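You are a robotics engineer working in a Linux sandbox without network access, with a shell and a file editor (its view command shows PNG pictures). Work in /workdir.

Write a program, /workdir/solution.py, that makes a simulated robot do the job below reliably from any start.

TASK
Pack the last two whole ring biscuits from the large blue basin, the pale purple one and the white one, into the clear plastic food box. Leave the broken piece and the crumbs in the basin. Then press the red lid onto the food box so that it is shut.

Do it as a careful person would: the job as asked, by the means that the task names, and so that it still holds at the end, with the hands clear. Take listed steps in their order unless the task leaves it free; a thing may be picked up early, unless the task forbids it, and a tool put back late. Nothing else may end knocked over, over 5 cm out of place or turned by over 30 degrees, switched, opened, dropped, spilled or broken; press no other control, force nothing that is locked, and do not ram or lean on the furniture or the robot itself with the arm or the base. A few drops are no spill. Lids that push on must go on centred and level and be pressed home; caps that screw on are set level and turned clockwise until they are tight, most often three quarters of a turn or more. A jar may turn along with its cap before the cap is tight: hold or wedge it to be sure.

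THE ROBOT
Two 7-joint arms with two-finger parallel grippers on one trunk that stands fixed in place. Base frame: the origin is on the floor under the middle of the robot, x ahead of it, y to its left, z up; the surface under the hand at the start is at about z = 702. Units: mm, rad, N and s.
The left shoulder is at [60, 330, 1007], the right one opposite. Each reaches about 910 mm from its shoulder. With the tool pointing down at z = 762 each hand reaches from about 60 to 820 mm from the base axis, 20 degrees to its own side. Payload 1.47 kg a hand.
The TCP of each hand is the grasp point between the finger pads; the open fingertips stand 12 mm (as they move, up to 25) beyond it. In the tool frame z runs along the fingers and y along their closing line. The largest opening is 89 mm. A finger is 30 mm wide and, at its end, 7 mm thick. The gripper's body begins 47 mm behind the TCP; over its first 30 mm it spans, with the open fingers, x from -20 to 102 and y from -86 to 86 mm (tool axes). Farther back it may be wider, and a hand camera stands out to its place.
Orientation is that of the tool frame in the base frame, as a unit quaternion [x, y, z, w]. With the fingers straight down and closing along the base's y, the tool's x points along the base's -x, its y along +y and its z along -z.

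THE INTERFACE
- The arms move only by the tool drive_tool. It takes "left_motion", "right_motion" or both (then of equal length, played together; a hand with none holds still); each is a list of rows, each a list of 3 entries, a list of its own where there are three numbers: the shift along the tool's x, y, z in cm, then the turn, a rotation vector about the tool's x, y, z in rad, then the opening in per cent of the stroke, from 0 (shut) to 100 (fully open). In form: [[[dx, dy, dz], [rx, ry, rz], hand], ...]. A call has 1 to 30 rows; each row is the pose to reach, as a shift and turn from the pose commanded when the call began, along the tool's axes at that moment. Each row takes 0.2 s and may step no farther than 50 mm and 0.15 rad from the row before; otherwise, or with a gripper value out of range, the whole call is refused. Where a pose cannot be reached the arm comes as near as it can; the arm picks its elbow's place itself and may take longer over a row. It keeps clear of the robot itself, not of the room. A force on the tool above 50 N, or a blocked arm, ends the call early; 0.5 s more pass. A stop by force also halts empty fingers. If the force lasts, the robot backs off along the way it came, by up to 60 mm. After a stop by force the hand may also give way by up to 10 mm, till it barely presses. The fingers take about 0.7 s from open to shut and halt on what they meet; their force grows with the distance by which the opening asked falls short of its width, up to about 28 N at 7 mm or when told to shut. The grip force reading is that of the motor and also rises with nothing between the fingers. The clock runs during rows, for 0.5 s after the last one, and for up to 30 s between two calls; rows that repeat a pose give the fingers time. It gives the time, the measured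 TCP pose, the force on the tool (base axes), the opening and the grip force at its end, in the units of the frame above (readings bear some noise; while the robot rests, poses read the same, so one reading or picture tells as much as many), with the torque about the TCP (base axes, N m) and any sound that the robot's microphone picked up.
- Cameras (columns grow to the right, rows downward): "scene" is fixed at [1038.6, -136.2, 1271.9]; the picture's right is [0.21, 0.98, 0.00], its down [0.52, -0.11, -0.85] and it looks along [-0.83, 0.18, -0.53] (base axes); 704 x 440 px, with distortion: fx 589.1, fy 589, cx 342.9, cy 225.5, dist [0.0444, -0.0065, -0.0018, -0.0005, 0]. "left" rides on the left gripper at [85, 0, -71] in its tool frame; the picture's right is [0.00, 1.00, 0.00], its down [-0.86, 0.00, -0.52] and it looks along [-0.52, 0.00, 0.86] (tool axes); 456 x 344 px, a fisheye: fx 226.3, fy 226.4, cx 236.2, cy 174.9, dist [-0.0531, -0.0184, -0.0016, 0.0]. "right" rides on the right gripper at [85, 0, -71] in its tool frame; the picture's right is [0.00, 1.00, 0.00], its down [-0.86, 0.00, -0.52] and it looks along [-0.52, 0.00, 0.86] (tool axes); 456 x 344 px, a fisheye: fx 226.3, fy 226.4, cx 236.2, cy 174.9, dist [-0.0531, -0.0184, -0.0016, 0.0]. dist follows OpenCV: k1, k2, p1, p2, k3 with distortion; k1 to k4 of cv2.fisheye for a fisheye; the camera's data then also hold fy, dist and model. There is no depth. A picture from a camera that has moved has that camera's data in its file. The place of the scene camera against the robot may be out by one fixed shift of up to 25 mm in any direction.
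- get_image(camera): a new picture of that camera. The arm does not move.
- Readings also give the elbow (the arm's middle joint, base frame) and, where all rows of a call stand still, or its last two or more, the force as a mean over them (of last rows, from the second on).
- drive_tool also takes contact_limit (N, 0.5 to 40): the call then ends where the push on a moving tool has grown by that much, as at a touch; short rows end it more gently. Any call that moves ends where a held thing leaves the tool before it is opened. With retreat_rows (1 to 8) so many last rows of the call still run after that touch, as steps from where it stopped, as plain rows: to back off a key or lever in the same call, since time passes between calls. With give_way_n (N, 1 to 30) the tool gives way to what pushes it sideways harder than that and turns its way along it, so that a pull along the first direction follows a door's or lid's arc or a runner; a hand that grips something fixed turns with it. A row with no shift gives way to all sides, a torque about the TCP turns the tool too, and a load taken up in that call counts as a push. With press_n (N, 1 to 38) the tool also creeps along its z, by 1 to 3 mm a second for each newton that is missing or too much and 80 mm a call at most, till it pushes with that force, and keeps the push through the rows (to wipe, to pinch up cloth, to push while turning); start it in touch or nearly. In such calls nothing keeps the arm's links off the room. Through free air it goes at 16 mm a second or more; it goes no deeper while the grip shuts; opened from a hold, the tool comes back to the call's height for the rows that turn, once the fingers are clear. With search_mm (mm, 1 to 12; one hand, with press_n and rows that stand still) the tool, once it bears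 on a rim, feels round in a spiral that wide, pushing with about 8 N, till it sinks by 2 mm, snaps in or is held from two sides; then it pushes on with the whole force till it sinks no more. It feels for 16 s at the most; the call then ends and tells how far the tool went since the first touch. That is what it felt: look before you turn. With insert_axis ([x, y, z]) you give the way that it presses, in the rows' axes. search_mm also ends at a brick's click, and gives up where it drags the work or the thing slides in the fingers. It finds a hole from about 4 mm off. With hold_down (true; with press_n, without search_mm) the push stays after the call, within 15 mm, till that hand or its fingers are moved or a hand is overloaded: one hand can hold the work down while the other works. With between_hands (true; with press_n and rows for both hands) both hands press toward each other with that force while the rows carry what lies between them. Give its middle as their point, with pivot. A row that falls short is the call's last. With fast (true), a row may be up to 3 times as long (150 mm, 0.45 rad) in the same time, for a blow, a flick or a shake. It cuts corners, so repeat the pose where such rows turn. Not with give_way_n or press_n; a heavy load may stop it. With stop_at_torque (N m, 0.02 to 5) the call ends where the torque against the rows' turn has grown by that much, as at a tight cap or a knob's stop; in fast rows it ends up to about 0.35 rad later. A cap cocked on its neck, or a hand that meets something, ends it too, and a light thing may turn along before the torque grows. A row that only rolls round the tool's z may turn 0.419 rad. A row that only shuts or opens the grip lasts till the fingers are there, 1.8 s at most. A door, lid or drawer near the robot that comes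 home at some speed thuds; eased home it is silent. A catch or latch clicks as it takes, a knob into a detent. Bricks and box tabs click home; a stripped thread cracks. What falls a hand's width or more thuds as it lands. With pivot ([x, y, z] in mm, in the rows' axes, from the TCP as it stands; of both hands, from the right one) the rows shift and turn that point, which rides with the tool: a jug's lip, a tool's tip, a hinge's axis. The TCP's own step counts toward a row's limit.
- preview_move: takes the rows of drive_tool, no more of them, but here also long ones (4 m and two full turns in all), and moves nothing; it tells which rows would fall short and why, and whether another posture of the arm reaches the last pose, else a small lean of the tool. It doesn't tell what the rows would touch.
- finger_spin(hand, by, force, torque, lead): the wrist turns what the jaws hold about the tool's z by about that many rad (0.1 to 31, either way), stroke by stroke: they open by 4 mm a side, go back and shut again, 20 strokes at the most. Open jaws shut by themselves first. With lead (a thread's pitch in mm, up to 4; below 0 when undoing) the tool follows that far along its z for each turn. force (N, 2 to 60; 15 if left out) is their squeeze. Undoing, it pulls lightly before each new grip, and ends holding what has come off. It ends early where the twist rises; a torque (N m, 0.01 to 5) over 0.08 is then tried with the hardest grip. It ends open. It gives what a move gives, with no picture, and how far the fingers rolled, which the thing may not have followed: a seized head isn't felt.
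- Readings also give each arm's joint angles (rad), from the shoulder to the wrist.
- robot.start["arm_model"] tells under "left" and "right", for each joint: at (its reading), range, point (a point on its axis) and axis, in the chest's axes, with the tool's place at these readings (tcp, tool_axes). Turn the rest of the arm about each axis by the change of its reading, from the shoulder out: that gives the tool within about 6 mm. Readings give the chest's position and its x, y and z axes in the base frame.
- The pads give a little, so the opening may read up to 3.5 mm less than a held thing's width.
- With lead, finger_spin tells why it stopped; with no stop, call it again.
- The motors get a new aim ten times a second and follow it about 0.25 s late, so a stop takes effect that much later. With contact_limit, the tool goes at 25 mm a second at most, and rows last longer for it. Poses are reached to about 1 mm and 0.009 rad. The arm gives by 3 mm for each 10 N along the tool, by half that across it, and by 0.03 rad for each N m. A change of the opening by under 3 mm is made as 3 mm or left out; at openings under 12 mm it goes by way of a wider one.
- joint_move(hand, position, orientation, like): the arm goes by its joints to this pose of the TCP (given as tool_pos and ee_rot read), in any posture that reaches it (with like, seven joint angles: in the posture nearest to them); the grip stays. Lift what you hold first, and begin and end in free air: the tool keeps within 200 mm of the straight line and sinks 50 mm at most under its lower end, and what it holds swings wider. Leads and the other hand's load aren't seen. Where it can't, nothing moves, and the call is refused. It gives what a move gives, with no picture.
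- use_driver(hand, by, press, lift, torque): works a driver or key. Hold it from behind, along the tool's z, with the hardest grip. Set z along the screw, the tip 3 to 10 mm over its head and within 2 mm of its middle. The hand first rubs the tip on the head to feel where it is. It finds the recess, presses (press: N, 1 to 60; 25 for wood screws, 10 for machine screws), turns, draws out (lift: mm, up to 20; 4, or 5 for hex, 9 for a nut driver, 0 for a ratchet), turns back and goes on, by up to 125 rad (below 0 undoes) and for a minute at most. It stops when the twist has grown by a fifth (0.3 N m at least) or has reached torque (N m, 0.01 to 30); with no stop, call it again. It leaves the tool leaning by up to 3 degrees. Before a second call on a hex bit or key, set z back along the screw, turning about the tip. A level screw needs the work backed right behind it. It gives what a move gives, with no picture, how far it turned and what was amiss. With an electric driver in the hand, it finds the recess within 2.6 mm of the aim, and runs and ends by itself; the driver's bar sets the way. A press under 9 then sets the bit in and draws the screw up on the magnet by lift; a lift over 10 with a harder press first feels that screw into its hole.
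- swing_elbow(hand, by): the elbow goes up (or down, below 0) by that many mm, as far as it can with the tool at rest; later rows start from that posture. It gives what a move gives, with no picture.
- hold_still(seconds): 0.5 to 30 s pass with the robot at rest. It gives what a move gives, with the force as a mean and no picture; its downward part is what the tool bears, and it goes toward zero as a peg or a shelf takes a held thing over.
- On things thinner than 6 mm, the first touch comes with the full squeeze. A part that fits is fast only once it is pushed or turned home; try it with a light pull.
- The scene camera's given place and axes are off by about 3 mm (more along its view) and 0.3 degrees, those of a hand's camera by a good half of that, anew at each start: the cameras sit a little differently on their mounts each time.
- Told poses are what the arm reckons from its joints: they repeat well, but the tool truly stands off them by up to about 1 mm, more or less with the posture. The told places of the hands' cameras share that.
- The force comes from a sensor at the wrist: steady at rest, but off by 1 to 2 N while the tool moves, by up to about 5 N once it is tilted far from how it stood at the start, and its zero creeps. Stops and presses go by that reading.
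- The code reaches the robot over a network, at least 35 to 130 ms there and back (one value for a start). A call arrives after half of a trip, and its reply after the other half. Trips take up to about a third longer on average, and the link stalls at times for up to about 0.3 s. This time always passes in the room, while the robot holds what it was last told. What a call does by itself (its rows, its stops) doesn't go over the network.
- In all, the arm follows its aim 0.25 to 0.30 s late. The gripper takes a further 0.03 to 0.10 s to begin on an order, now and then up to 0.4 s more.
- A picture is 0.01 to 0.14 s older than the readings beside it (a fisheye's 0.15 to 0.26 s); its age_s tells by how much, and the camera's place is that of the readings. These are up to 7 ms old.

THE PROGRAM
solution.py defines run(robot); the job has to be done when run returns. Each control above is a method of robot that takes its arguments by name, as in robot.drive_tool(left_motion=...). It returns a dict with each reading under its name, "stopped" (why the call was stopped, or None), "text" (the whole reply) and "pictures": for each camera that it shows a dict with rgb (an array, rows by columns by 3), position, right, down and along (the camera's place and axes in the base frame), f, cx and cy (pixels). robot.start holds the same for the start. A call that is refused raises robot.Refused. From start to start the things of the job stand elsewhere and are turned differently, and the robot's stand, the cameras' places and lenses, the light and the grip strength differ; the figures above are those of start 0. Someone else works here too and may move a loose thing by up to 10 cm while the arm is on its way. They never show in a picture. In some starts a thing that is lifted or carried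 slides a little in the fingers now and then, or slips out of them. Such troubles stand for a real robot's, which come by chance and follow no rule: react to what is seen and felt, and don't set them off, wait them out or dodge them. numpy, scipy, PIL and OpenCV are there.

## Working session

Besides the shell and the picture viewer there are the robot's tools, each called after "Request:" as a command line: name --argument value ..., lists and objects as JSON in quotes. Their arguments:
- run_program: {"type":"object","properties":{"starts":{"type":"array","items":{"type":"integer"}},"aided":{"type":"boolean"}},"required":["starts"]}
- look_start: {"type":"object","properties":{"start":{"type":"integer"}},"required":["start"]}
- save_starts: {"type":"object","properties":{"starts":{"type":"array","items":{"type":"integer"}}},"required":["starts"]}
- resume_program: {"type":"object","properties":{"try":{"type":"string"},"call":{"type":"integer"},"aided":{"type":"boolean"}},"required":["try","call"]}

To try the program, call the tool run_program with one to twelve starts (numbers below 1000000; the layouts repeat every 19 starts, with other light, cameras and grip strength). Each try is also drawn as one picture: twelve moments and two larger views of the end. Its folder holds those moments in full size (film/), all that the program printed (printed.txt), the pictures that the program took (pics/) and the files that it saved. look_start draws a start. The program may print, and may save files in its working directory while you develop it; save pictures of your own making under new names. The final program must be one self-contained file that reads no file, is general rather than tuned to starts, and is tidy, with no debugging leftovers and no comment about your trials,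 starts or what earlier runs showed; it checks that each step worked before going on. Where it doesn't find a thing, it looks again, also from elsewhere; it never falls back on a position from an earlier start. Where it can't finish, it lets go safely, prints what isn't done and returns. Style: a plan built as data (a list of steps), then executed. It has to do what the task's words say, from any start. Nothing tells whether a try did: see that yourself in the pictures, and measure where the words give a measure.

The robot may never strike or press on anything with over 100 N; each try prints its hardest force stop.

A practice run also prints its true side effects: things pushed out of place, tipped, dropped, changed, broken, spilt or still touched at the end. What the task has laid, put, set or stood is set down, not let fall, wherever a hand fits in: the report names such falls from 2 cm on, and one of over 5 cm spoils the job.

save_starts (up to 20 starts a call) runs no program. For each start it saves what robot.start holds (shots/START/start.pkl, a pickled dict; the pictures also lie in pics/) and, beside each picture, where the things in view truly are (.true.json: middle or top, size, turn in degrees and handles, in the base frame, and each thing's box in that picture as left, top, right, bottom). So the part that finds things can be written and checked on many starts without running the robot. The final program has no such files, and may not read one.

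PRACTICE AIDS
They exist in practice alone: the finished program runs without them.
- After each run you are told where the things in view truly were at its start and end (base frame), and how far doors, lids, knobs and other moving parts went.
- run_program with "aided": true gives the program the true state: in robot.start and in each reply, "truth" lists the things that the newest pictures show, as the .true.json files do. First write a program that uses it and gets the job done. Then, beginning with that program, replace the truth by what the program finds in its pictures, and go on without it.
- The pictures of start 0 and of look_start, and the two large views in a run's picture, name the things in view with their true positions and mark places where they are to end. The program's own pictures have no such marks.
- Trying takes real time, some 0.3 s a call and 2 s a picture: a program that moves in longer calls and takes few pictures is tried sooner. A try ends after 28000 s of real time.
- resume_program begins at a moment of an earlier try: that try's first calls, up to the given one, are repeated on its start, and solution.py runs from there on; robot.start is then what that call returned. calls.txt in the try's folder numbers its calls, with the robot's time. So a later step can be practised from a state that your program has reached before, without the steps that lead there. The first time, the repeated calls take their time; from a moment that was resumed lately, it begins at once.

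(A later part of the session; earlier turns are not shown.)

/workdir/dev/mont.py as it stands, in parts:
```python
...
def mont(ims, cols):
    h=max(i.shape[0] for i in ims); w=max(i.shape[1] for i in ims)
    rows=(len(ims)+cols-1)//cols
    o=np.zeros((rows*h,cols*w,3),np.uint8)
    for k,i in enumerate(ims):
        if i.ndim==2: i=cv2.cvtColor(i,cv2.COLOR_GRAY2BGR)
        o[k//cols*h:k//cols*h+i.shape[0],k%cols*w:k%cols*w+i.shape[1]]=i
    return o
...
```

View /workdir/dev/m_scene.jpg

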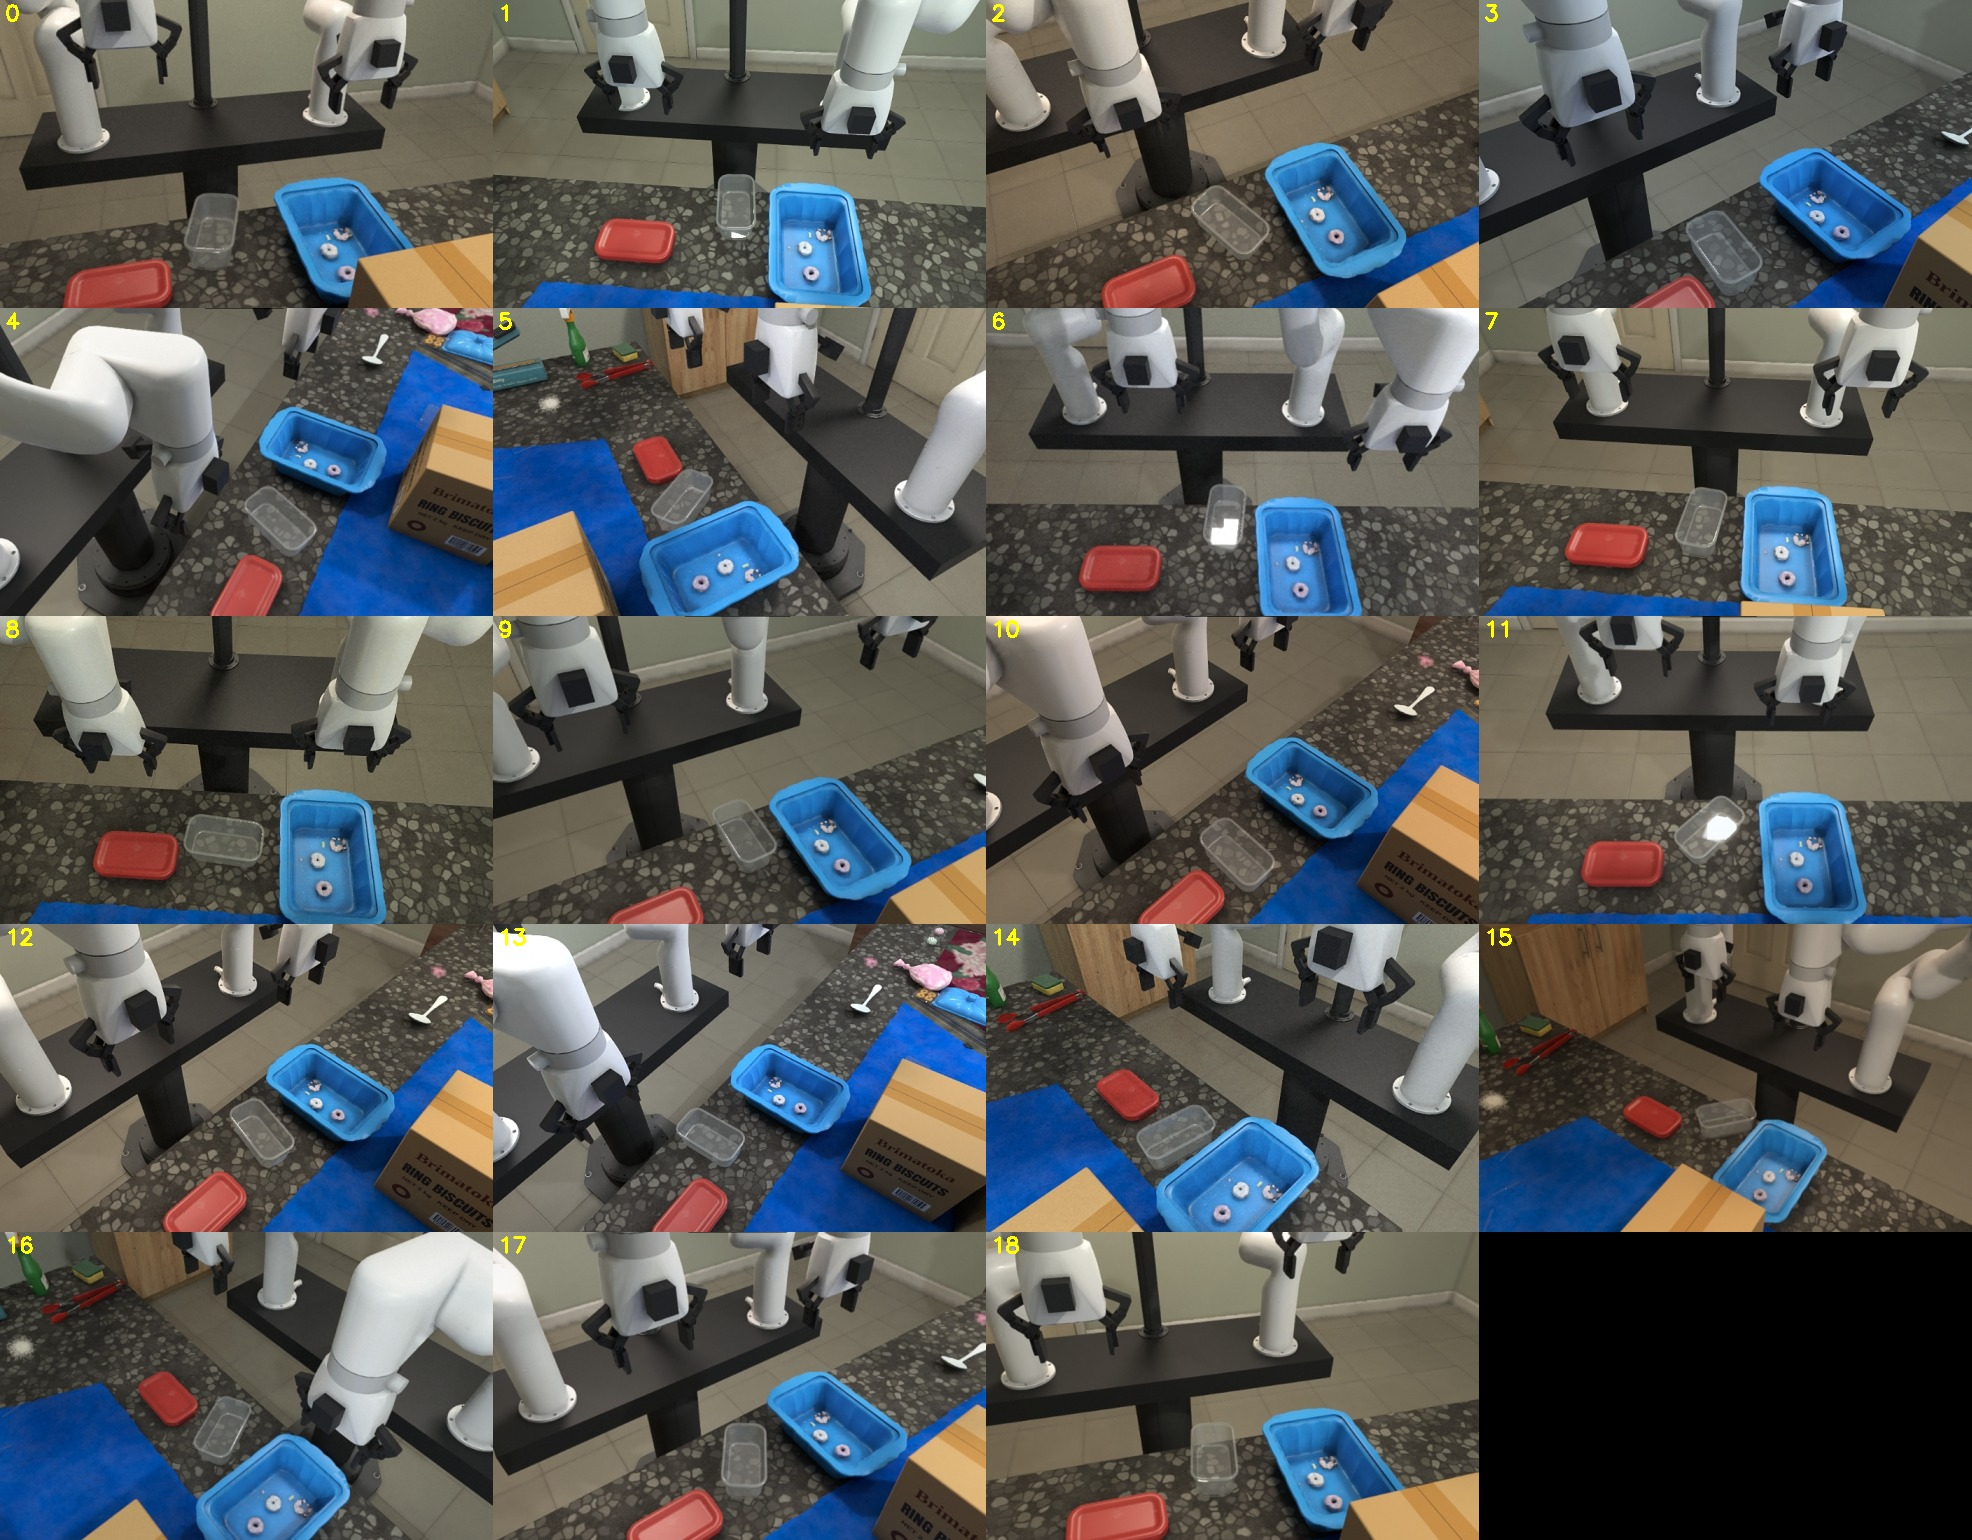

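View /workdir/dev/m_left.jpg

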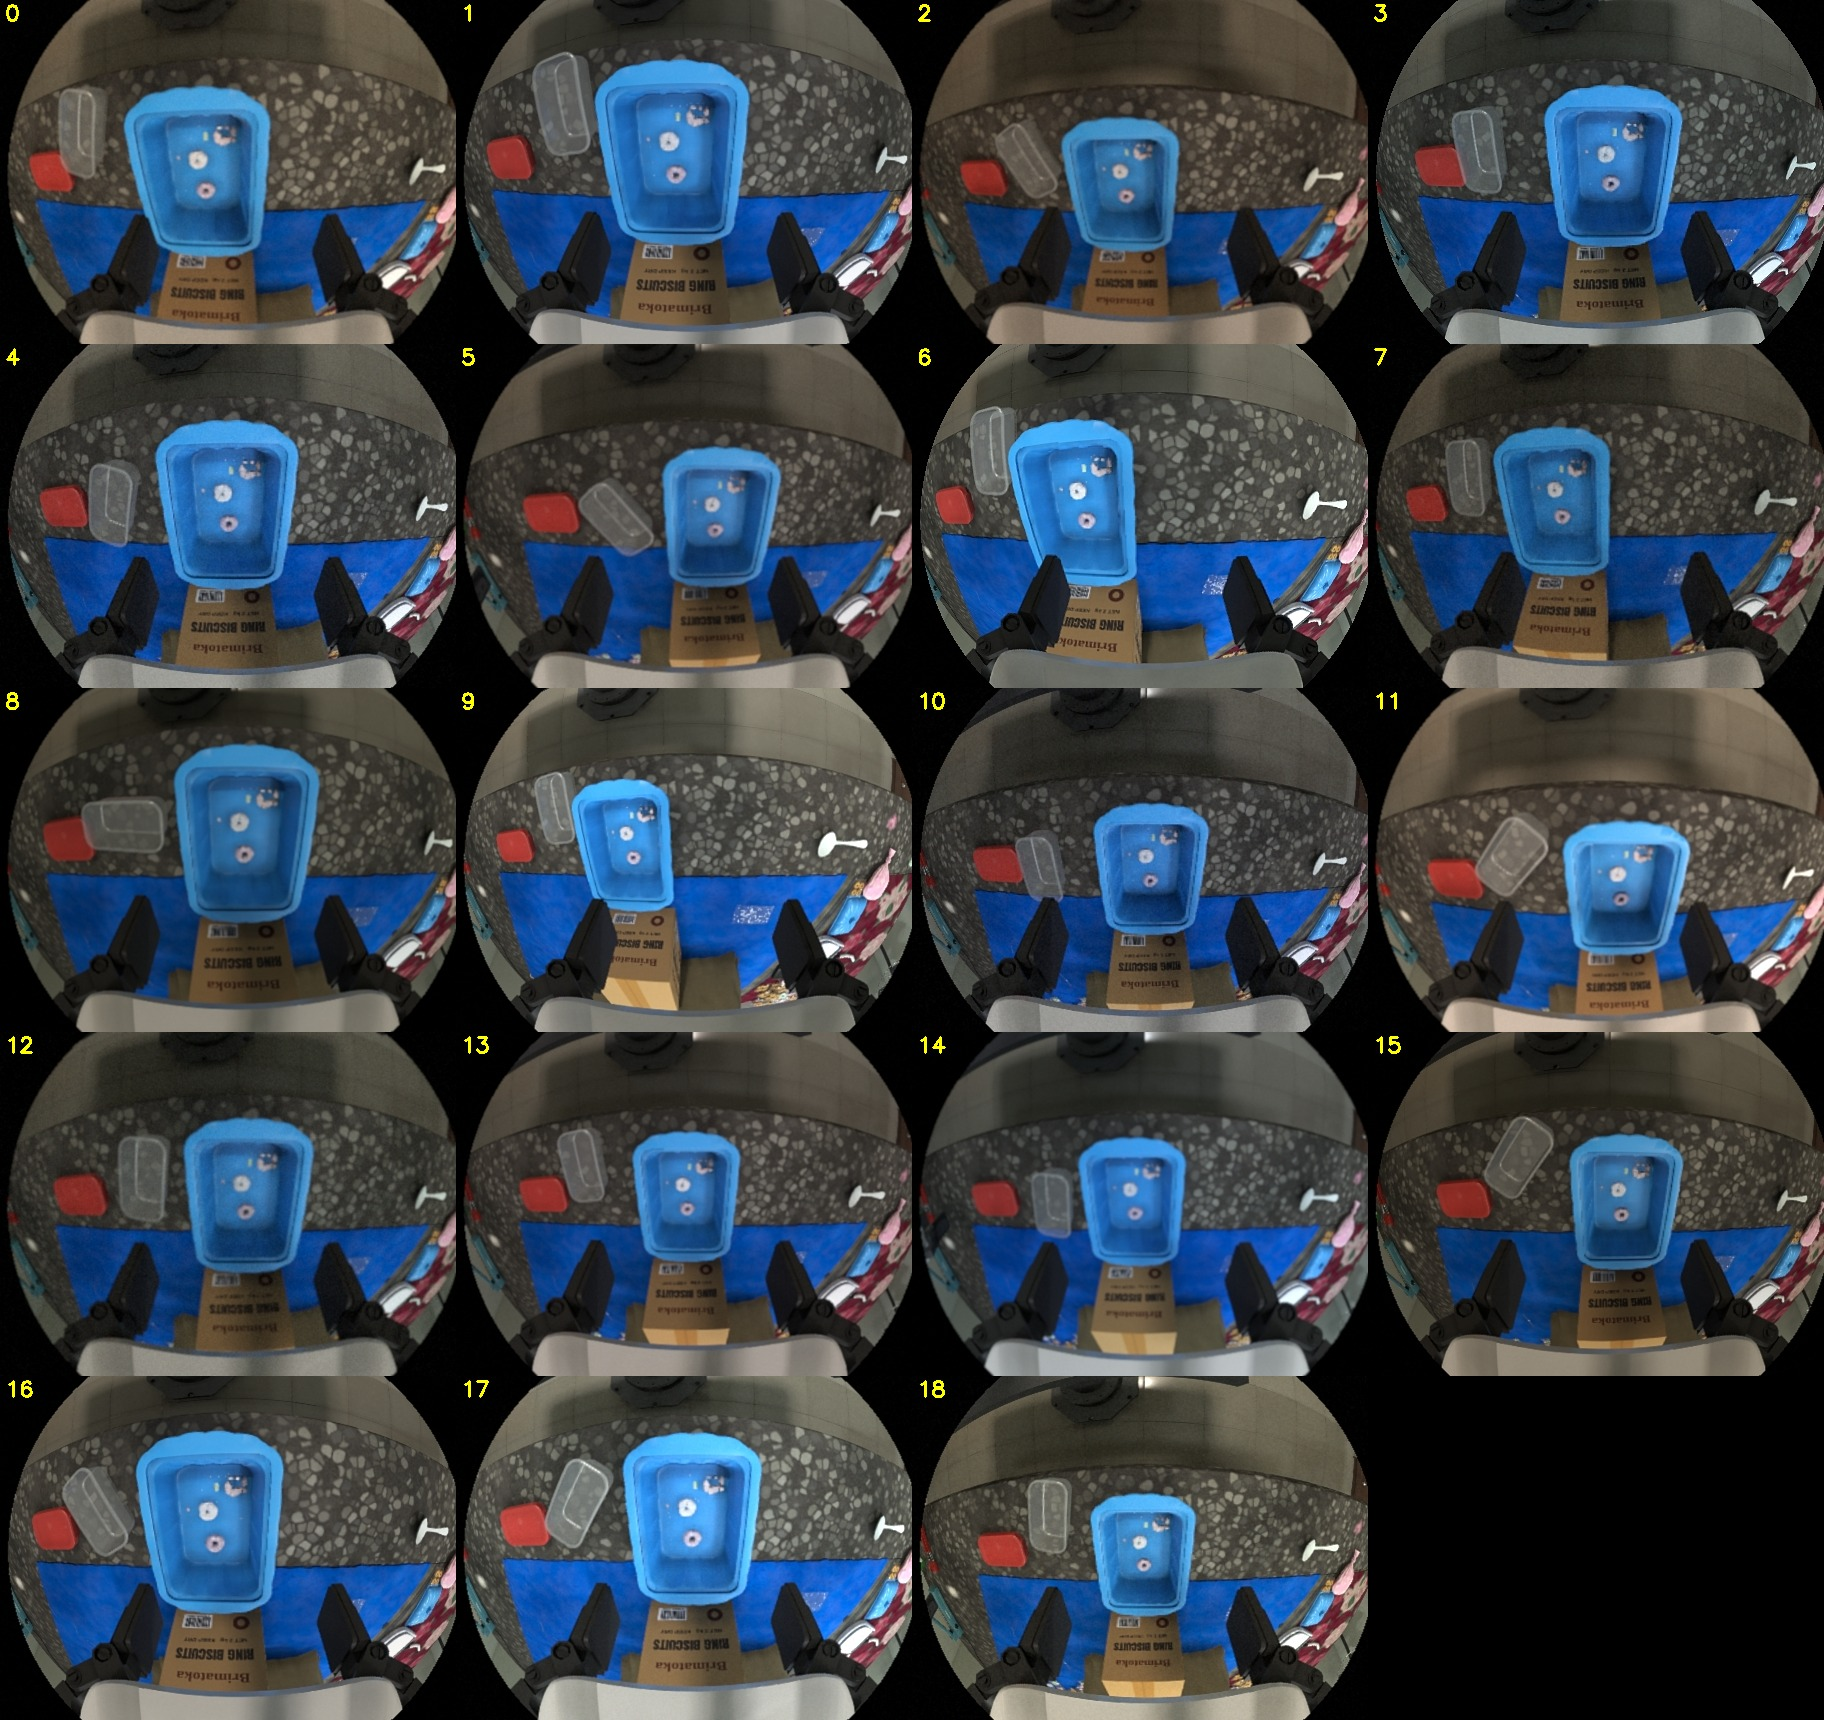

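View /workdir/dev/m_right.jpg

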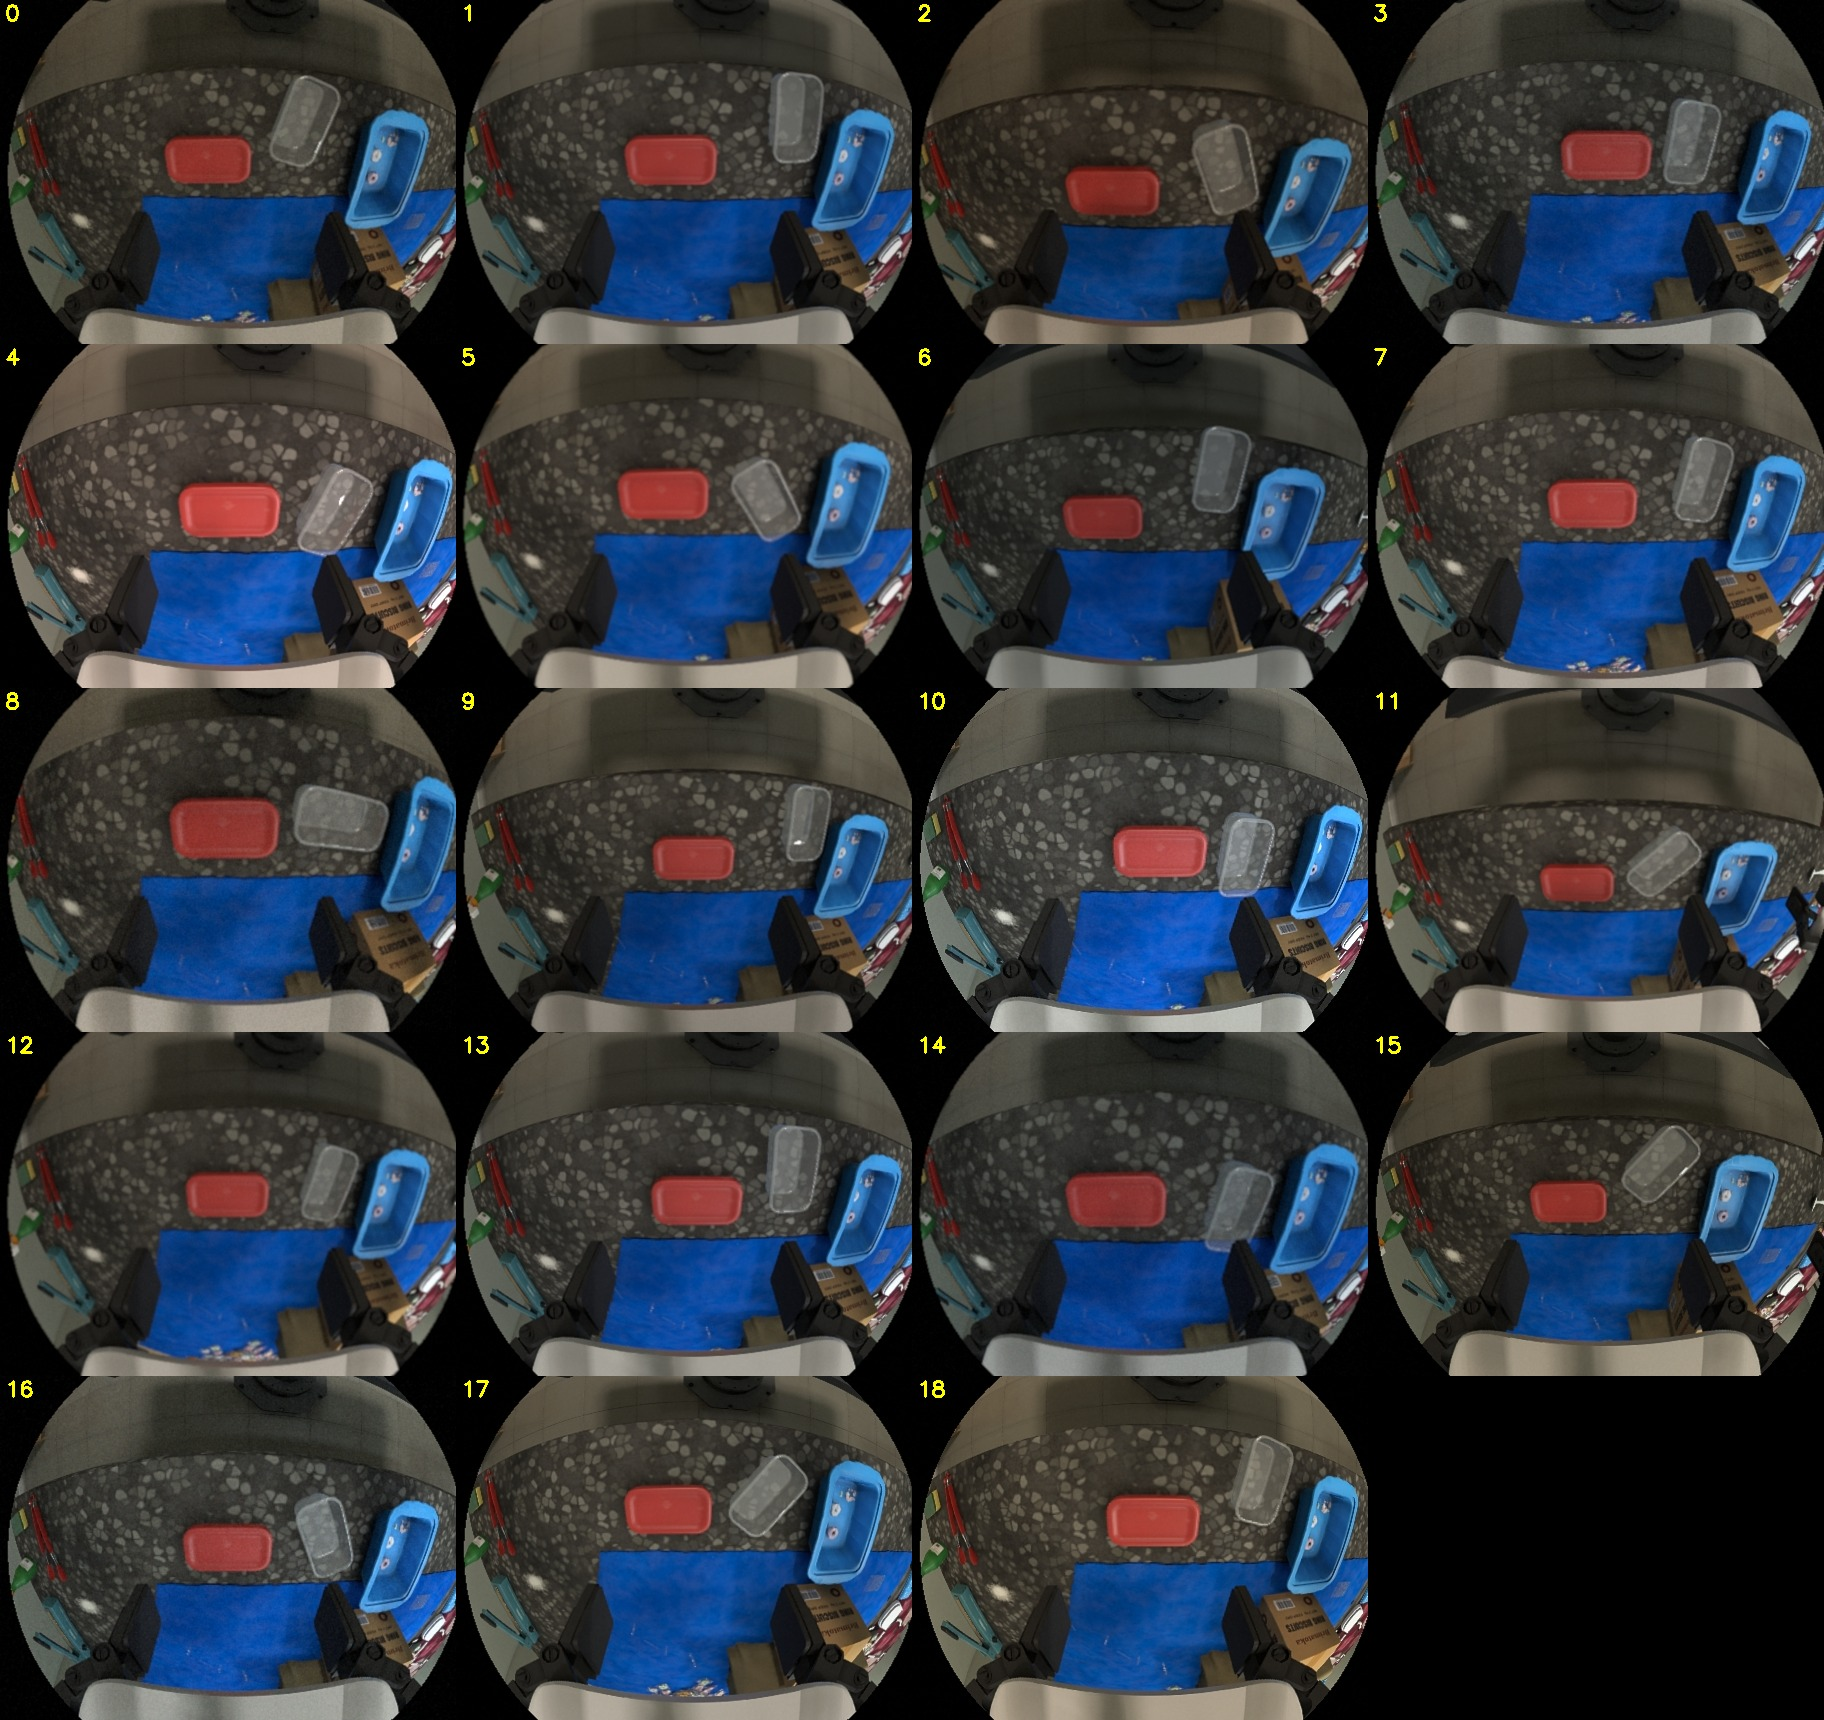

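```bash
cd /workdir; python3 -c "
import json,pickle
for s in range(19):
    T={}
    for c in ['scene','left','right']:
        for t in json.load(open(f'shots/{s}/pics/000_{c}.true.json'))['things']:
            T[(t['name'],tuple(t['centre']))]=t
    d=pickle.load(open(f'shots/{s}/start.pkl','rb'))
    print(s,d['left_tool_pos'],d['right_tool_pos'],d['chest position'])
    print('   ',' | '.join(f\"{k[0][:10]} {[int(x) for x in t['centre']]} {t['yaw']:.0f}\" for k,t in sorted(T.items()) if 'crumb' not in k[0]))
    if s in (0,5,9):
        for k,t in sorted(T.items()): print('       ',{a:b for a,b in t.items() if a!='box'})
"
python3 -c "
import cv2,numpy as np
from dev.mont import mont
ims=[]
for s,(x,y) in [(1,(130,230)),(8,(120,260)),(7,(100,230)),(13,(230,240))]:
    im=cv2.imread(f'shots/{s}/pics/000_scene.png')[y:y+180,x:x+290]
    ims.append(cv2.resize(im,None,fx=3,fy=3,interpolation=cv2.INTER_CUBIC))
cv2.imwrite('dev/a.jpg',mont(ims,2))
"
```

```text
0 [451.2, 212.9, 974.3] [429.9, -172.7, 1044.6] [-0.0, -0.0, 1006.9]
    broken bis [498, 192, 709] -92 | food box [458, -56, 732] -17 | large serv [550, 160, 743] -90 | lid [550, -230, 720] -90 | ring biscu [535, 150, 711] -90 | ring biscu [595, 160, 712] -90 | taped bisc [856, 161, 822] -88
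        {'name': 'broken biscuit', 'centre': [498.0, 192.0, 709.0], 'size': [29.0, 26.0, 8.0], 'yaw': -92.0, 'tilt': 1, 'foot_top_z': [704.0, 713.0]}
        {'name': 'food box', 'centre': [458.0, -56.0, 732.0], 'size': [162.0, 90.0, 61.0], 'yaw': -17.0, 'tilt': 0, 'foot_top_z': [702.0, 763.0]}
        {'name': 'icing crumb', 'centre': [481.0, 199.0, 707.0], 'size': [7.0, 7.0, 5.0], 'yaw': -92.0, 'tilt': 0, 'foot_top_z': [705.0, 710.0]}
        {'name': 'icing crumb', 'centre': [486.0, 209.0, 708.0], 'size': [11.0, 18.0, 7.0], 'yaw': -92.0, 'tilt': 0, 'foot_top_z': [705.0, 712.0]}
        {'name': 'icing crumb', 'centre': [495.0, 165.0, 707.0], 'size': [7.0, 14.0, 4.0], 'yaw': -92.0, 'tilt': 0, 'foot_top_z': [705.0, 709.0]}
        {'name': 'icing crumb', 'centre': [502.0, 210.0, 708.0], 'size': [9.0, 9.0, 6.0], 'yaw': -93.0, 'tilt': 0, 'foot_top_z': [705.0, 711.0]}
        {'name': 'large serving basin', 'centre': [550.0, 160.0, 743.0], 'size': [191.0, 291.0, 83.0], 'yaw': -90.0, 'tilt': 0, 'foot_top_z': [702.0, 785.0]}
        {'name': 'lid', 'centre': [550.0, -230.0, 720.0], 'size': [170.0, 98.0, 17.0], 'yaw': -90.0, 'tilt': 0, 'foot_top_z': [712.0, 729.0]}
        {'name': 'ring biscuit', 'centre': [535.0, 150.0, 711.0], 'size': [34.0, 34.0, 13.0], 'yaw': -90.0, 'tilt': 0, 'foot_top_z': [705.0, 718.0]}
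        {'name': 'ring biscuit', 'centre': [595.0, 160.0, 712.0], 'size': [34.0, 34.0, 14.0], 'yaw': -90.0, 'tilt': 0, 'foot_top_z': [705.0, 719.0]}
        {'name': 'taped biscuit carton', 'centre': [856.0, 161.0, 822.0], 'size': [185.0, 205.0, 229.0], 'yaw': -88.0, 'tilt': 0, 'foot_top_z': [708.0, 937.0]}
1 [480.0, 234.2, 976.9] [441.0, -141.0, 1022.2] [0.1, 0.1, 1007.0]
    broken bis [498, 242, 709] -92 | food box [450, 39, 732] -176 | large serv [550, 210, 743] -90 | lid [550, -180, 720] -90 | ring biscu [535, 200, 711] -90 | ring biscu [595, 210, 712] -90 | taped bisc [856, 211, 822] -88
2 [440.0, 257.7, 1032.8] [448.2, -116.0, 981.9] [-0.1, -0.1, 1007.1]
    broken bis [548, 242, 709] -92 | food box [539, 14, 732] -156 | large serv [600, 210, 743] -90 | lid [600, -180, 720] -90 | ring biscu [585, 200, 711] -90 | ring biscu [645, 210, 712] -90
3 [445.4, 244.9, 1002.6] [442.5, -135.4, 1036.7] [0.1, -0.1, 1006.9]
    broken bis [498, 292, 709] -92 | food box [507, 22, 732] -4 | large serv [550, 260, 743] -90 | lid [550, -130, 720] -90 | ring biscu [535, 250, 711] -90 | ring biscu [595, 260, 712] -90 | taped bisc [856, 261, 822] -88
4 [458.7, 273.4, 996.1] [446.5, -119.5, 984.4] [-0.1, 0.0, 1007.0]
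    broken bis [498, 292, 709] -92 | food box [537, 47, 732] -20 | large serv [550, 260, 743] -90 | lid [550, -130, 720] -90 | ring biscu [535, 250, 711] -90 | ring biscu [595, 260, 712] -90 | taped bisc [856, 261, 822] -88
5 [413.0, 209.9, 1041.6] [456.9, -73.2, 1031.2] [0.1, -0.1, 1006.8]
    broken bis [498, 292, 709] -92 | food box [548, 63, 732] -145 | large serv [550, 260, 743] -90 | lid [550, -130, 720] -90 | ring biscu [535, 250, 711] -90 | ring biscu [595, 260, 712] -90
        {'name': 'broken biscuit', 'centre': [498.0, 292.0, 709.0], 'size': [29.0, 26.0, 8.0], 'yaw': -92.0, 'tilt': 1, 'foot_top_z': [704.0, 713.0]}
        {'name': 'food box', 'centre': [548.0, 63.0, 732.0], 'size': [162.0, 90.0, 61.0], 'yaw': -145.0, 'tilt': 0, 'foot_top_z': [702.0, 763.0]}
        {'name': 'icing crumb', 'centre': [480.0, 288.0, 707.0], 'size': [9.0, 6.0, 5.0], 'yaw': -92.0, 'tilt': 0, 'foot_top_z': [705.0, 710.0]}
        {'name': 'icing crumb', 'centre': [495.0, 265.0, 707.0], 'size': [7.0, 14.0, 4.0], 'yaw': -92.0, 'tilt': 0, 'foot_top_z': [705.0, 709.0]}
        {'name': 'large serving basin', 'centre': [550.0, 260.0, 743.0], 'size': [191.0, 291.0, 83.0], 'yaw': -90.0, 'tilt': 0, 'foot_top_z': [702.0, 785.0]}
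        {'name': 'lid', 'centre': [550.0, -130.0, 720.0], 'size': [170.0, 98.0, 17.0], 'yaw': -90.0, 'tilt': 0, 'foot_top_z': [712.0, 729.0]}
        {'name': 'ring biscuit', 'centre': [535.0, 250.0, 711.0], 'size': [34.0, 34.0, 13.0], 'yaw': -90.0, 'tilt': 0, 'foot_top_z': [705.0, 718.0]}
        {'name': 'ring biscuit', 'centre': [595.0, 260.0, 712.0], 'size': [34.0, 34.0, 14.0], 'yaw': -90.0, 'tilt': 0, 'foot_top_z': [705.0, 719.0]}
6 [466.4, 373.4, 990.3] [390.4, -32.3, 1053.8] [-0.0, 0.0, 1006.8]
    broken bis [498, 292, 709] -92 | food box [432, 98, 732] -6 | large serv [550, 260, 743] -90 | lid [550, -130, 720] -90 | ring biscu [535, 250, 711] -90 | ring biscu [595, 260, 712] -90 | taped bisc [856, 261, 822] -88
7 [444.5, 296.0, 1038.8] [434.4, -160.2, 1039.4] [0.1, -0.2, 1007.1]
    broken bis [498, 242, 709] -92 | food box [484, 23, 732] -8 | large serv [550, 210, 743] -90 | lid [550, -180, 720] -90 | ring biscu [535, 200, 711] -90 | ring biscu [595, 210, 712] -90
8 [432.4, 245.7, 996.1] [449.1, -113.0, 974.8] [0.0, -0.0, 1007.0]
    broken bis [448, 292, 709] -92 | food box [467, 53, 732] -95 | large serv [500, 260, 743] -90 | lid [500, -130, 720] -90 | ring biscu [485, 250, 711] -90 | ring biscu [545, 260, 712] -90 | taped bisc [806, 261, 822] -88
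9 [479.2, 397.2, 1083.1] [442.7, -134.5, 1062.5] [-0.1, -0.0, 1007.1]
    broken bis [548, 292, 709] -92 | food box [501, 99, 732] 2 | large serv [600, 260, 743] -90 | lid [600, -130, 720] -90 | ring biscu [585, 250, 711] -90 | ring biscu [645, 260, 712] -90
        {'name': 'broken biscuit', 'centre': [548.0, 292.0, 709.0], 'size': [29.0, 26.0, 8.0], 'yaw': -92.0, 'tilt': 1, 'foot_top_z': [704.0, 713.0]}
        {'name': 'food box', 'centre': [501.0, 99.0, 732.0], 'size': [162.0, 90.0, 61.0], 'yaw': 2.0, 'tilt': 0, 'foot_top_z': [702.0, 763.0]}
        {'name': 'icing crumb', 'centre': [536.0, 310.0, 708.0], 'size': [11.0, 18.0, 7.0], 'yaw': -92.0, 'tilt': 0, 'foot_top_z': [705.0, 712.0]}
        {'name': 'icing crumb', 'centre': [545.0, 265.0, 707.0], 'size': [7.0, 14.0, 4.0], 'yaw': -92.0, 'tilt': 0, 'foot_top_z': [705.0, 709.0]}
        {'name': 'icing crumb', 'centre': [552.0, 310.0, 708.0], 'size': [9.0, 9.0, 6.0], 'yaw': -93.0, 'tilt': 0, 'foot_top_z': [705.0, 711.0]}
        {'name': 'large serving basin', 'centre': [600.0, 260.0, 743.0], 'size': [191.0, 291.0, 83.0], 'yaw': -90.0, 'tilt': 0, 'foot_top_z': [702.0, 785.0]}
        {'name': 'lid', 'centre': [600.0, -130.0, 720.0], 'size': [170.0, 98.0, 17.0], 'yaw': -90.0, 'tilt': 0, 'foot_top_z': [712.0, 729.0]}
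        {'name': 'ring biscuit', 'centre': [585.0, 250.0, 711.0], 'size': [34.0, 34.0, 13.0], 'yaw': -90.0, 'tilt': 0, 'foot_top_z': [705.0, 718.0]}
        {'name': 'ring biscuit', 'centre': [645.0, 260.0, 712.0], 'size': [34.0, 34.0, 14.0], 'yaw': -90.0, 'tilt': 0, 'foot_top_z': [705.0, 719.0]}
10 [388.0, 252.4, 1050.1] [437.3, -150.1, 1014.3] [0.1, -0.0, 1007.1]
    broken bis [498, 292, 709] -92 | food box [545, 25, 732] -1 | large serv [550, 260, 743] -90 | lid [550, -130, 720] -90 | ring biscu [535, 250, 711] -90 | ring biscu [595, 260, 712] -90
11 [429.3, 173.7, 1002.1] [373.4, -117.8, 1066.9] [0.0, -0.1, 1006.9]
    broken bis [548, 242, 709] -92 | food box [528, 8, 732] 136 | large serv [600, 210, 743] -90 | lid [600, -180, 720] -90 | ring biscu [585, 200, 711] -90 | ring biscu [645, 210, 712] -90
12 [440.8, 140.8, 1022.3] [413.3, -209.8, 1068.7] [0.3, 0.0, 1007.0]
    broken bis [498, 192, 709] -92 | food box [507, -25, 732] 169 | large serv [550, 160, 743] -90 | lid [550, -230, 720] -90 | ring biscu [535, 150, 711] -90 | ring biscu [595, 160, 712] -90
13 [408.1, 219.8, 1083.7] [422.4, -189.1, 1020.2] [0.1, -0.2, 1006.9]
    broken bis [498, 242, 709] -92 | food box [469, -12, 732] 4 | large serv [550, 210, 743] -90 | lid [550, -180, 720] -90 | ring biscu [535, 200, 711] -90 | ring biscu [595, 210, 712] -90
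14 [396.5, 238.4, 1083.4] [445.0, -127.4, 980.8] [0.0, 0.1, 1007.0]
    broken bis [498, 242, 709] -92 | food box [553, 26, 732] 171 | large serv [550, 210, 743] -90 | lid [550, -180, 720] -90 | ring biscu [535, 200, 711] -90 | ring biscu [595, 210, 712] -90
15 [407.4, 219.9, 1058.5] [388.2, -51.1, 1074.4] [0.1, 0.1, 1007.2]
    broken bis [498, 292, 709] -92 | food box [448, 59, 732] -40 | large serv [550, 260, 743] -90 | lid [550, -130, 720] -90 | ring biscu [535, 250, 711] -90 | ring biscu [595, 260, 712] -90
16 [485.8, 199.7, 987.0] [410.8, -213.9, 1024.3] [-0.1, 0.1, 1007.0]
    broken bis [498, 192, 709] -92 | food box [510, -47, 732] 26 | large serv [550, 160, 743] -90 | lid [550, -230, 720] -90 | ring biscu [535, 150, 711] -90 | ring biscu [595, 160, 712] -90 | taped bisc [856, 161, 822] -88
17 [433.4, 162.8, 1009.3] [425.5, -183.2, 1063.3] [0.1, 0.0, 1006.9]
    broken bis [448, 192, 709] -92 | food box [456, -43, 732] 143 | large serv [500, 160, 743] -90 | lid [500, -230, 720] -90 | ring biscu [485, 150, 711] -90 | ring biscu [545, 160, 712] -90 | taped bisc [806, 161, 822] -88
18 [376.3, 268.9, 1083.4] [469.1, -140.9, 1028.9] [-0.0, -0.0, 1007.0]
    broken bis [498, 292, 709] -92 | food box [452, 63, 732] 170 | large serv [550, 260, 743] -90 | lid [550, -130, 720] -90 | ring biscu [535, 250, 711] -90 | ring biscu [595, 260, 712] -90
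```

View /workdir/dev/a.jpg

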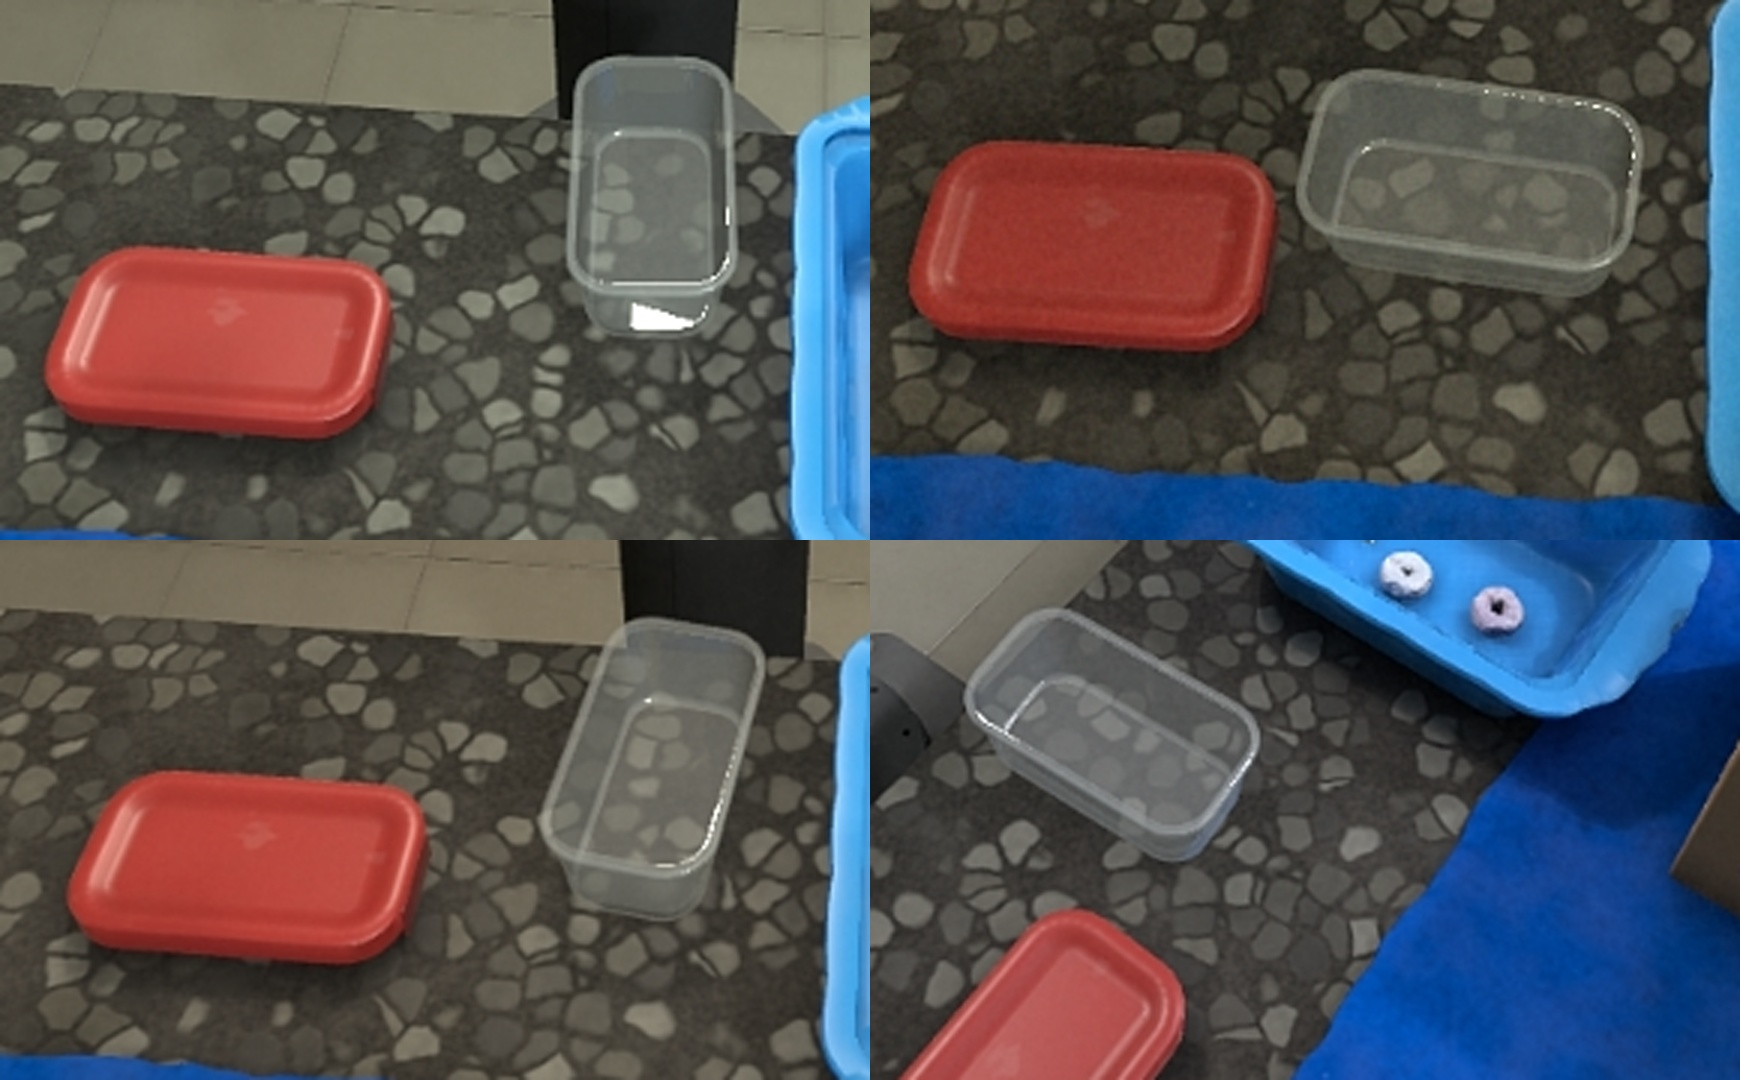

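```bash
cd /workdir; cat > dev/lib0.py <<'E'
import numpy as np, cv2, pickle
from scipy.spatial.transform import Rotation as Rot
DOWN=np.array([[-1.,0,0],[0,1,0],[0,0,-1]])
def Rz(d): return Rot.from_euler('z',d,degrees=True).as_matrix()
def Ry(d): return Rot.from_euler('y',d,degrees=True).as_matrix()
def Rx(d): return Rot.from_euler('x',d,degrees=True).as_matrix()
class B:
    def __init__(s,robot):
        s.r=robot; s.st=robot.start; s.grip={h:min(100,s.st[h+'_width']/0.888) for h in('left','right')}; s.n=0; s.truth={}
        s.take(s.st)
    def take(s,r):
        if 'left_tool_pos' in r: s.st=r
        if r.get('truth'):
            s.tr=r['truth']
        return r
    def pose(s,h): return np.array(s.st[h+'_tool_pos'],float),Rot.from_quat(s.st[h+'_ee_rot']).as_matrix()
    def rows(s,h,p,R,g,n):
        p0,R0=s.pose(h)
        d=R0.T@(np.array(p,float)-p0) if p is not None else np.zeros(3)
        rv=Rot.from_matrix(R0.T@R).as_rotvec() if R is not None else np.zeros(3)
        return [[list(d*k/n/10),list(rv*k/n),g] for k in range(1,n+1)]
    def go(s,goals,step=35,rstep=.12,hold=0,**kw):
        while True:
            n=1
            for h,(p,R,g) in goals.items():
                r=s.rows(h,p,R,0,1)[0]
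                n=max(n,int(np.ceil(np.linalg.norm(r[0])*10/step)),int(np.ceil(np.linalg.norm(r[1])/rstep)))
            a={}
            for h,(p,R,g) in goals.items():
                if g is not None: s.grip[h]=g
                r=s.rows(h,p,R,s.grip[h],n)
                a[h+'_motion']=(r+[r[-1]]*hold)[:30]
            r=s.take(s.r.drive_tool(**a,**kw))
            if r['stopped']: print('STOP',r['stopped']); return r
            if n<=30: return r
    def mv(s,h,p=None,R=None,g=None,**kw): return s.go({h:(p,R,g)},**kw)
    def show(s,h,tag=''):
        t=s.st; print(tag,h,t['time_s'],t[h+'_tool_pos'],t[h+'_ee_rot'],'F',t[h+'_contact_force'],'T',t[h+'_wrist_torque'],'w',t[h+'_width'],t[h+'_grip_force'])
    def pic(s,c,name):
        r=s.r.get_image(camera=c); p=r['pictures'][c]
        pickle.dump(dict(pic=p,truth=r.get('truth'),st={k:v for k,v in s.st.items() if k not in('pictures','truth')}),open(name+'.pkl','wb'))
        return r
E
cat dev/lib0.py > solution.py; cat >> solution.py <<'E'
def run(robot):
    b=B(robot)
    print(robot.start['truth'])
    r=b.go({'right':([560,-230,850],DOWN,100),'left':([580,160,880],DOWN,100)})
    print(r['text'],r.keys(),r['pictures'].keys())
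    r=b.pic('right','lid_top'); print(r['text'],r.keys()); b.pic('left','basin_top')
    b.go({'right':([590,-230,770],DOWN,100),'left':([600,160,810],DOWN,100)})
    b.pic('right','lid_top2'); b.pic('left','basin_top2')
    b.go({'right':([450,-230,760],DOWN,100),'left':([560,160,830],DOWN,55)})
    b.pic('left','basin_top3')
    b.mv('right',[465,-230,728],Ry(-25)@DOWN,100,contact_limit=5); b.show('right')
    b.pic('right','lid_side'); b.pic('scene','sc1')
    b.mv('right',[465,-230,850],DOWN,100)
    b.mv('right',[490,-56,850],DOWN,100); b.pic('right','box_top')
    b.mv('right',[420,-230,850],DOWN,100)
    for g in (100,70,50,38,15,0):
        b.mv('right',[420,-230,735],DOWN,g,hold=3)
        b.mv('right',[420,-230,705],DOWN,g,step=1,contact_limit=3); b.show('right',g)
    b.mv('right',[420,-230,850],DOWN,0); b.pic('right','shut')
E
```

```text
(no output)
```

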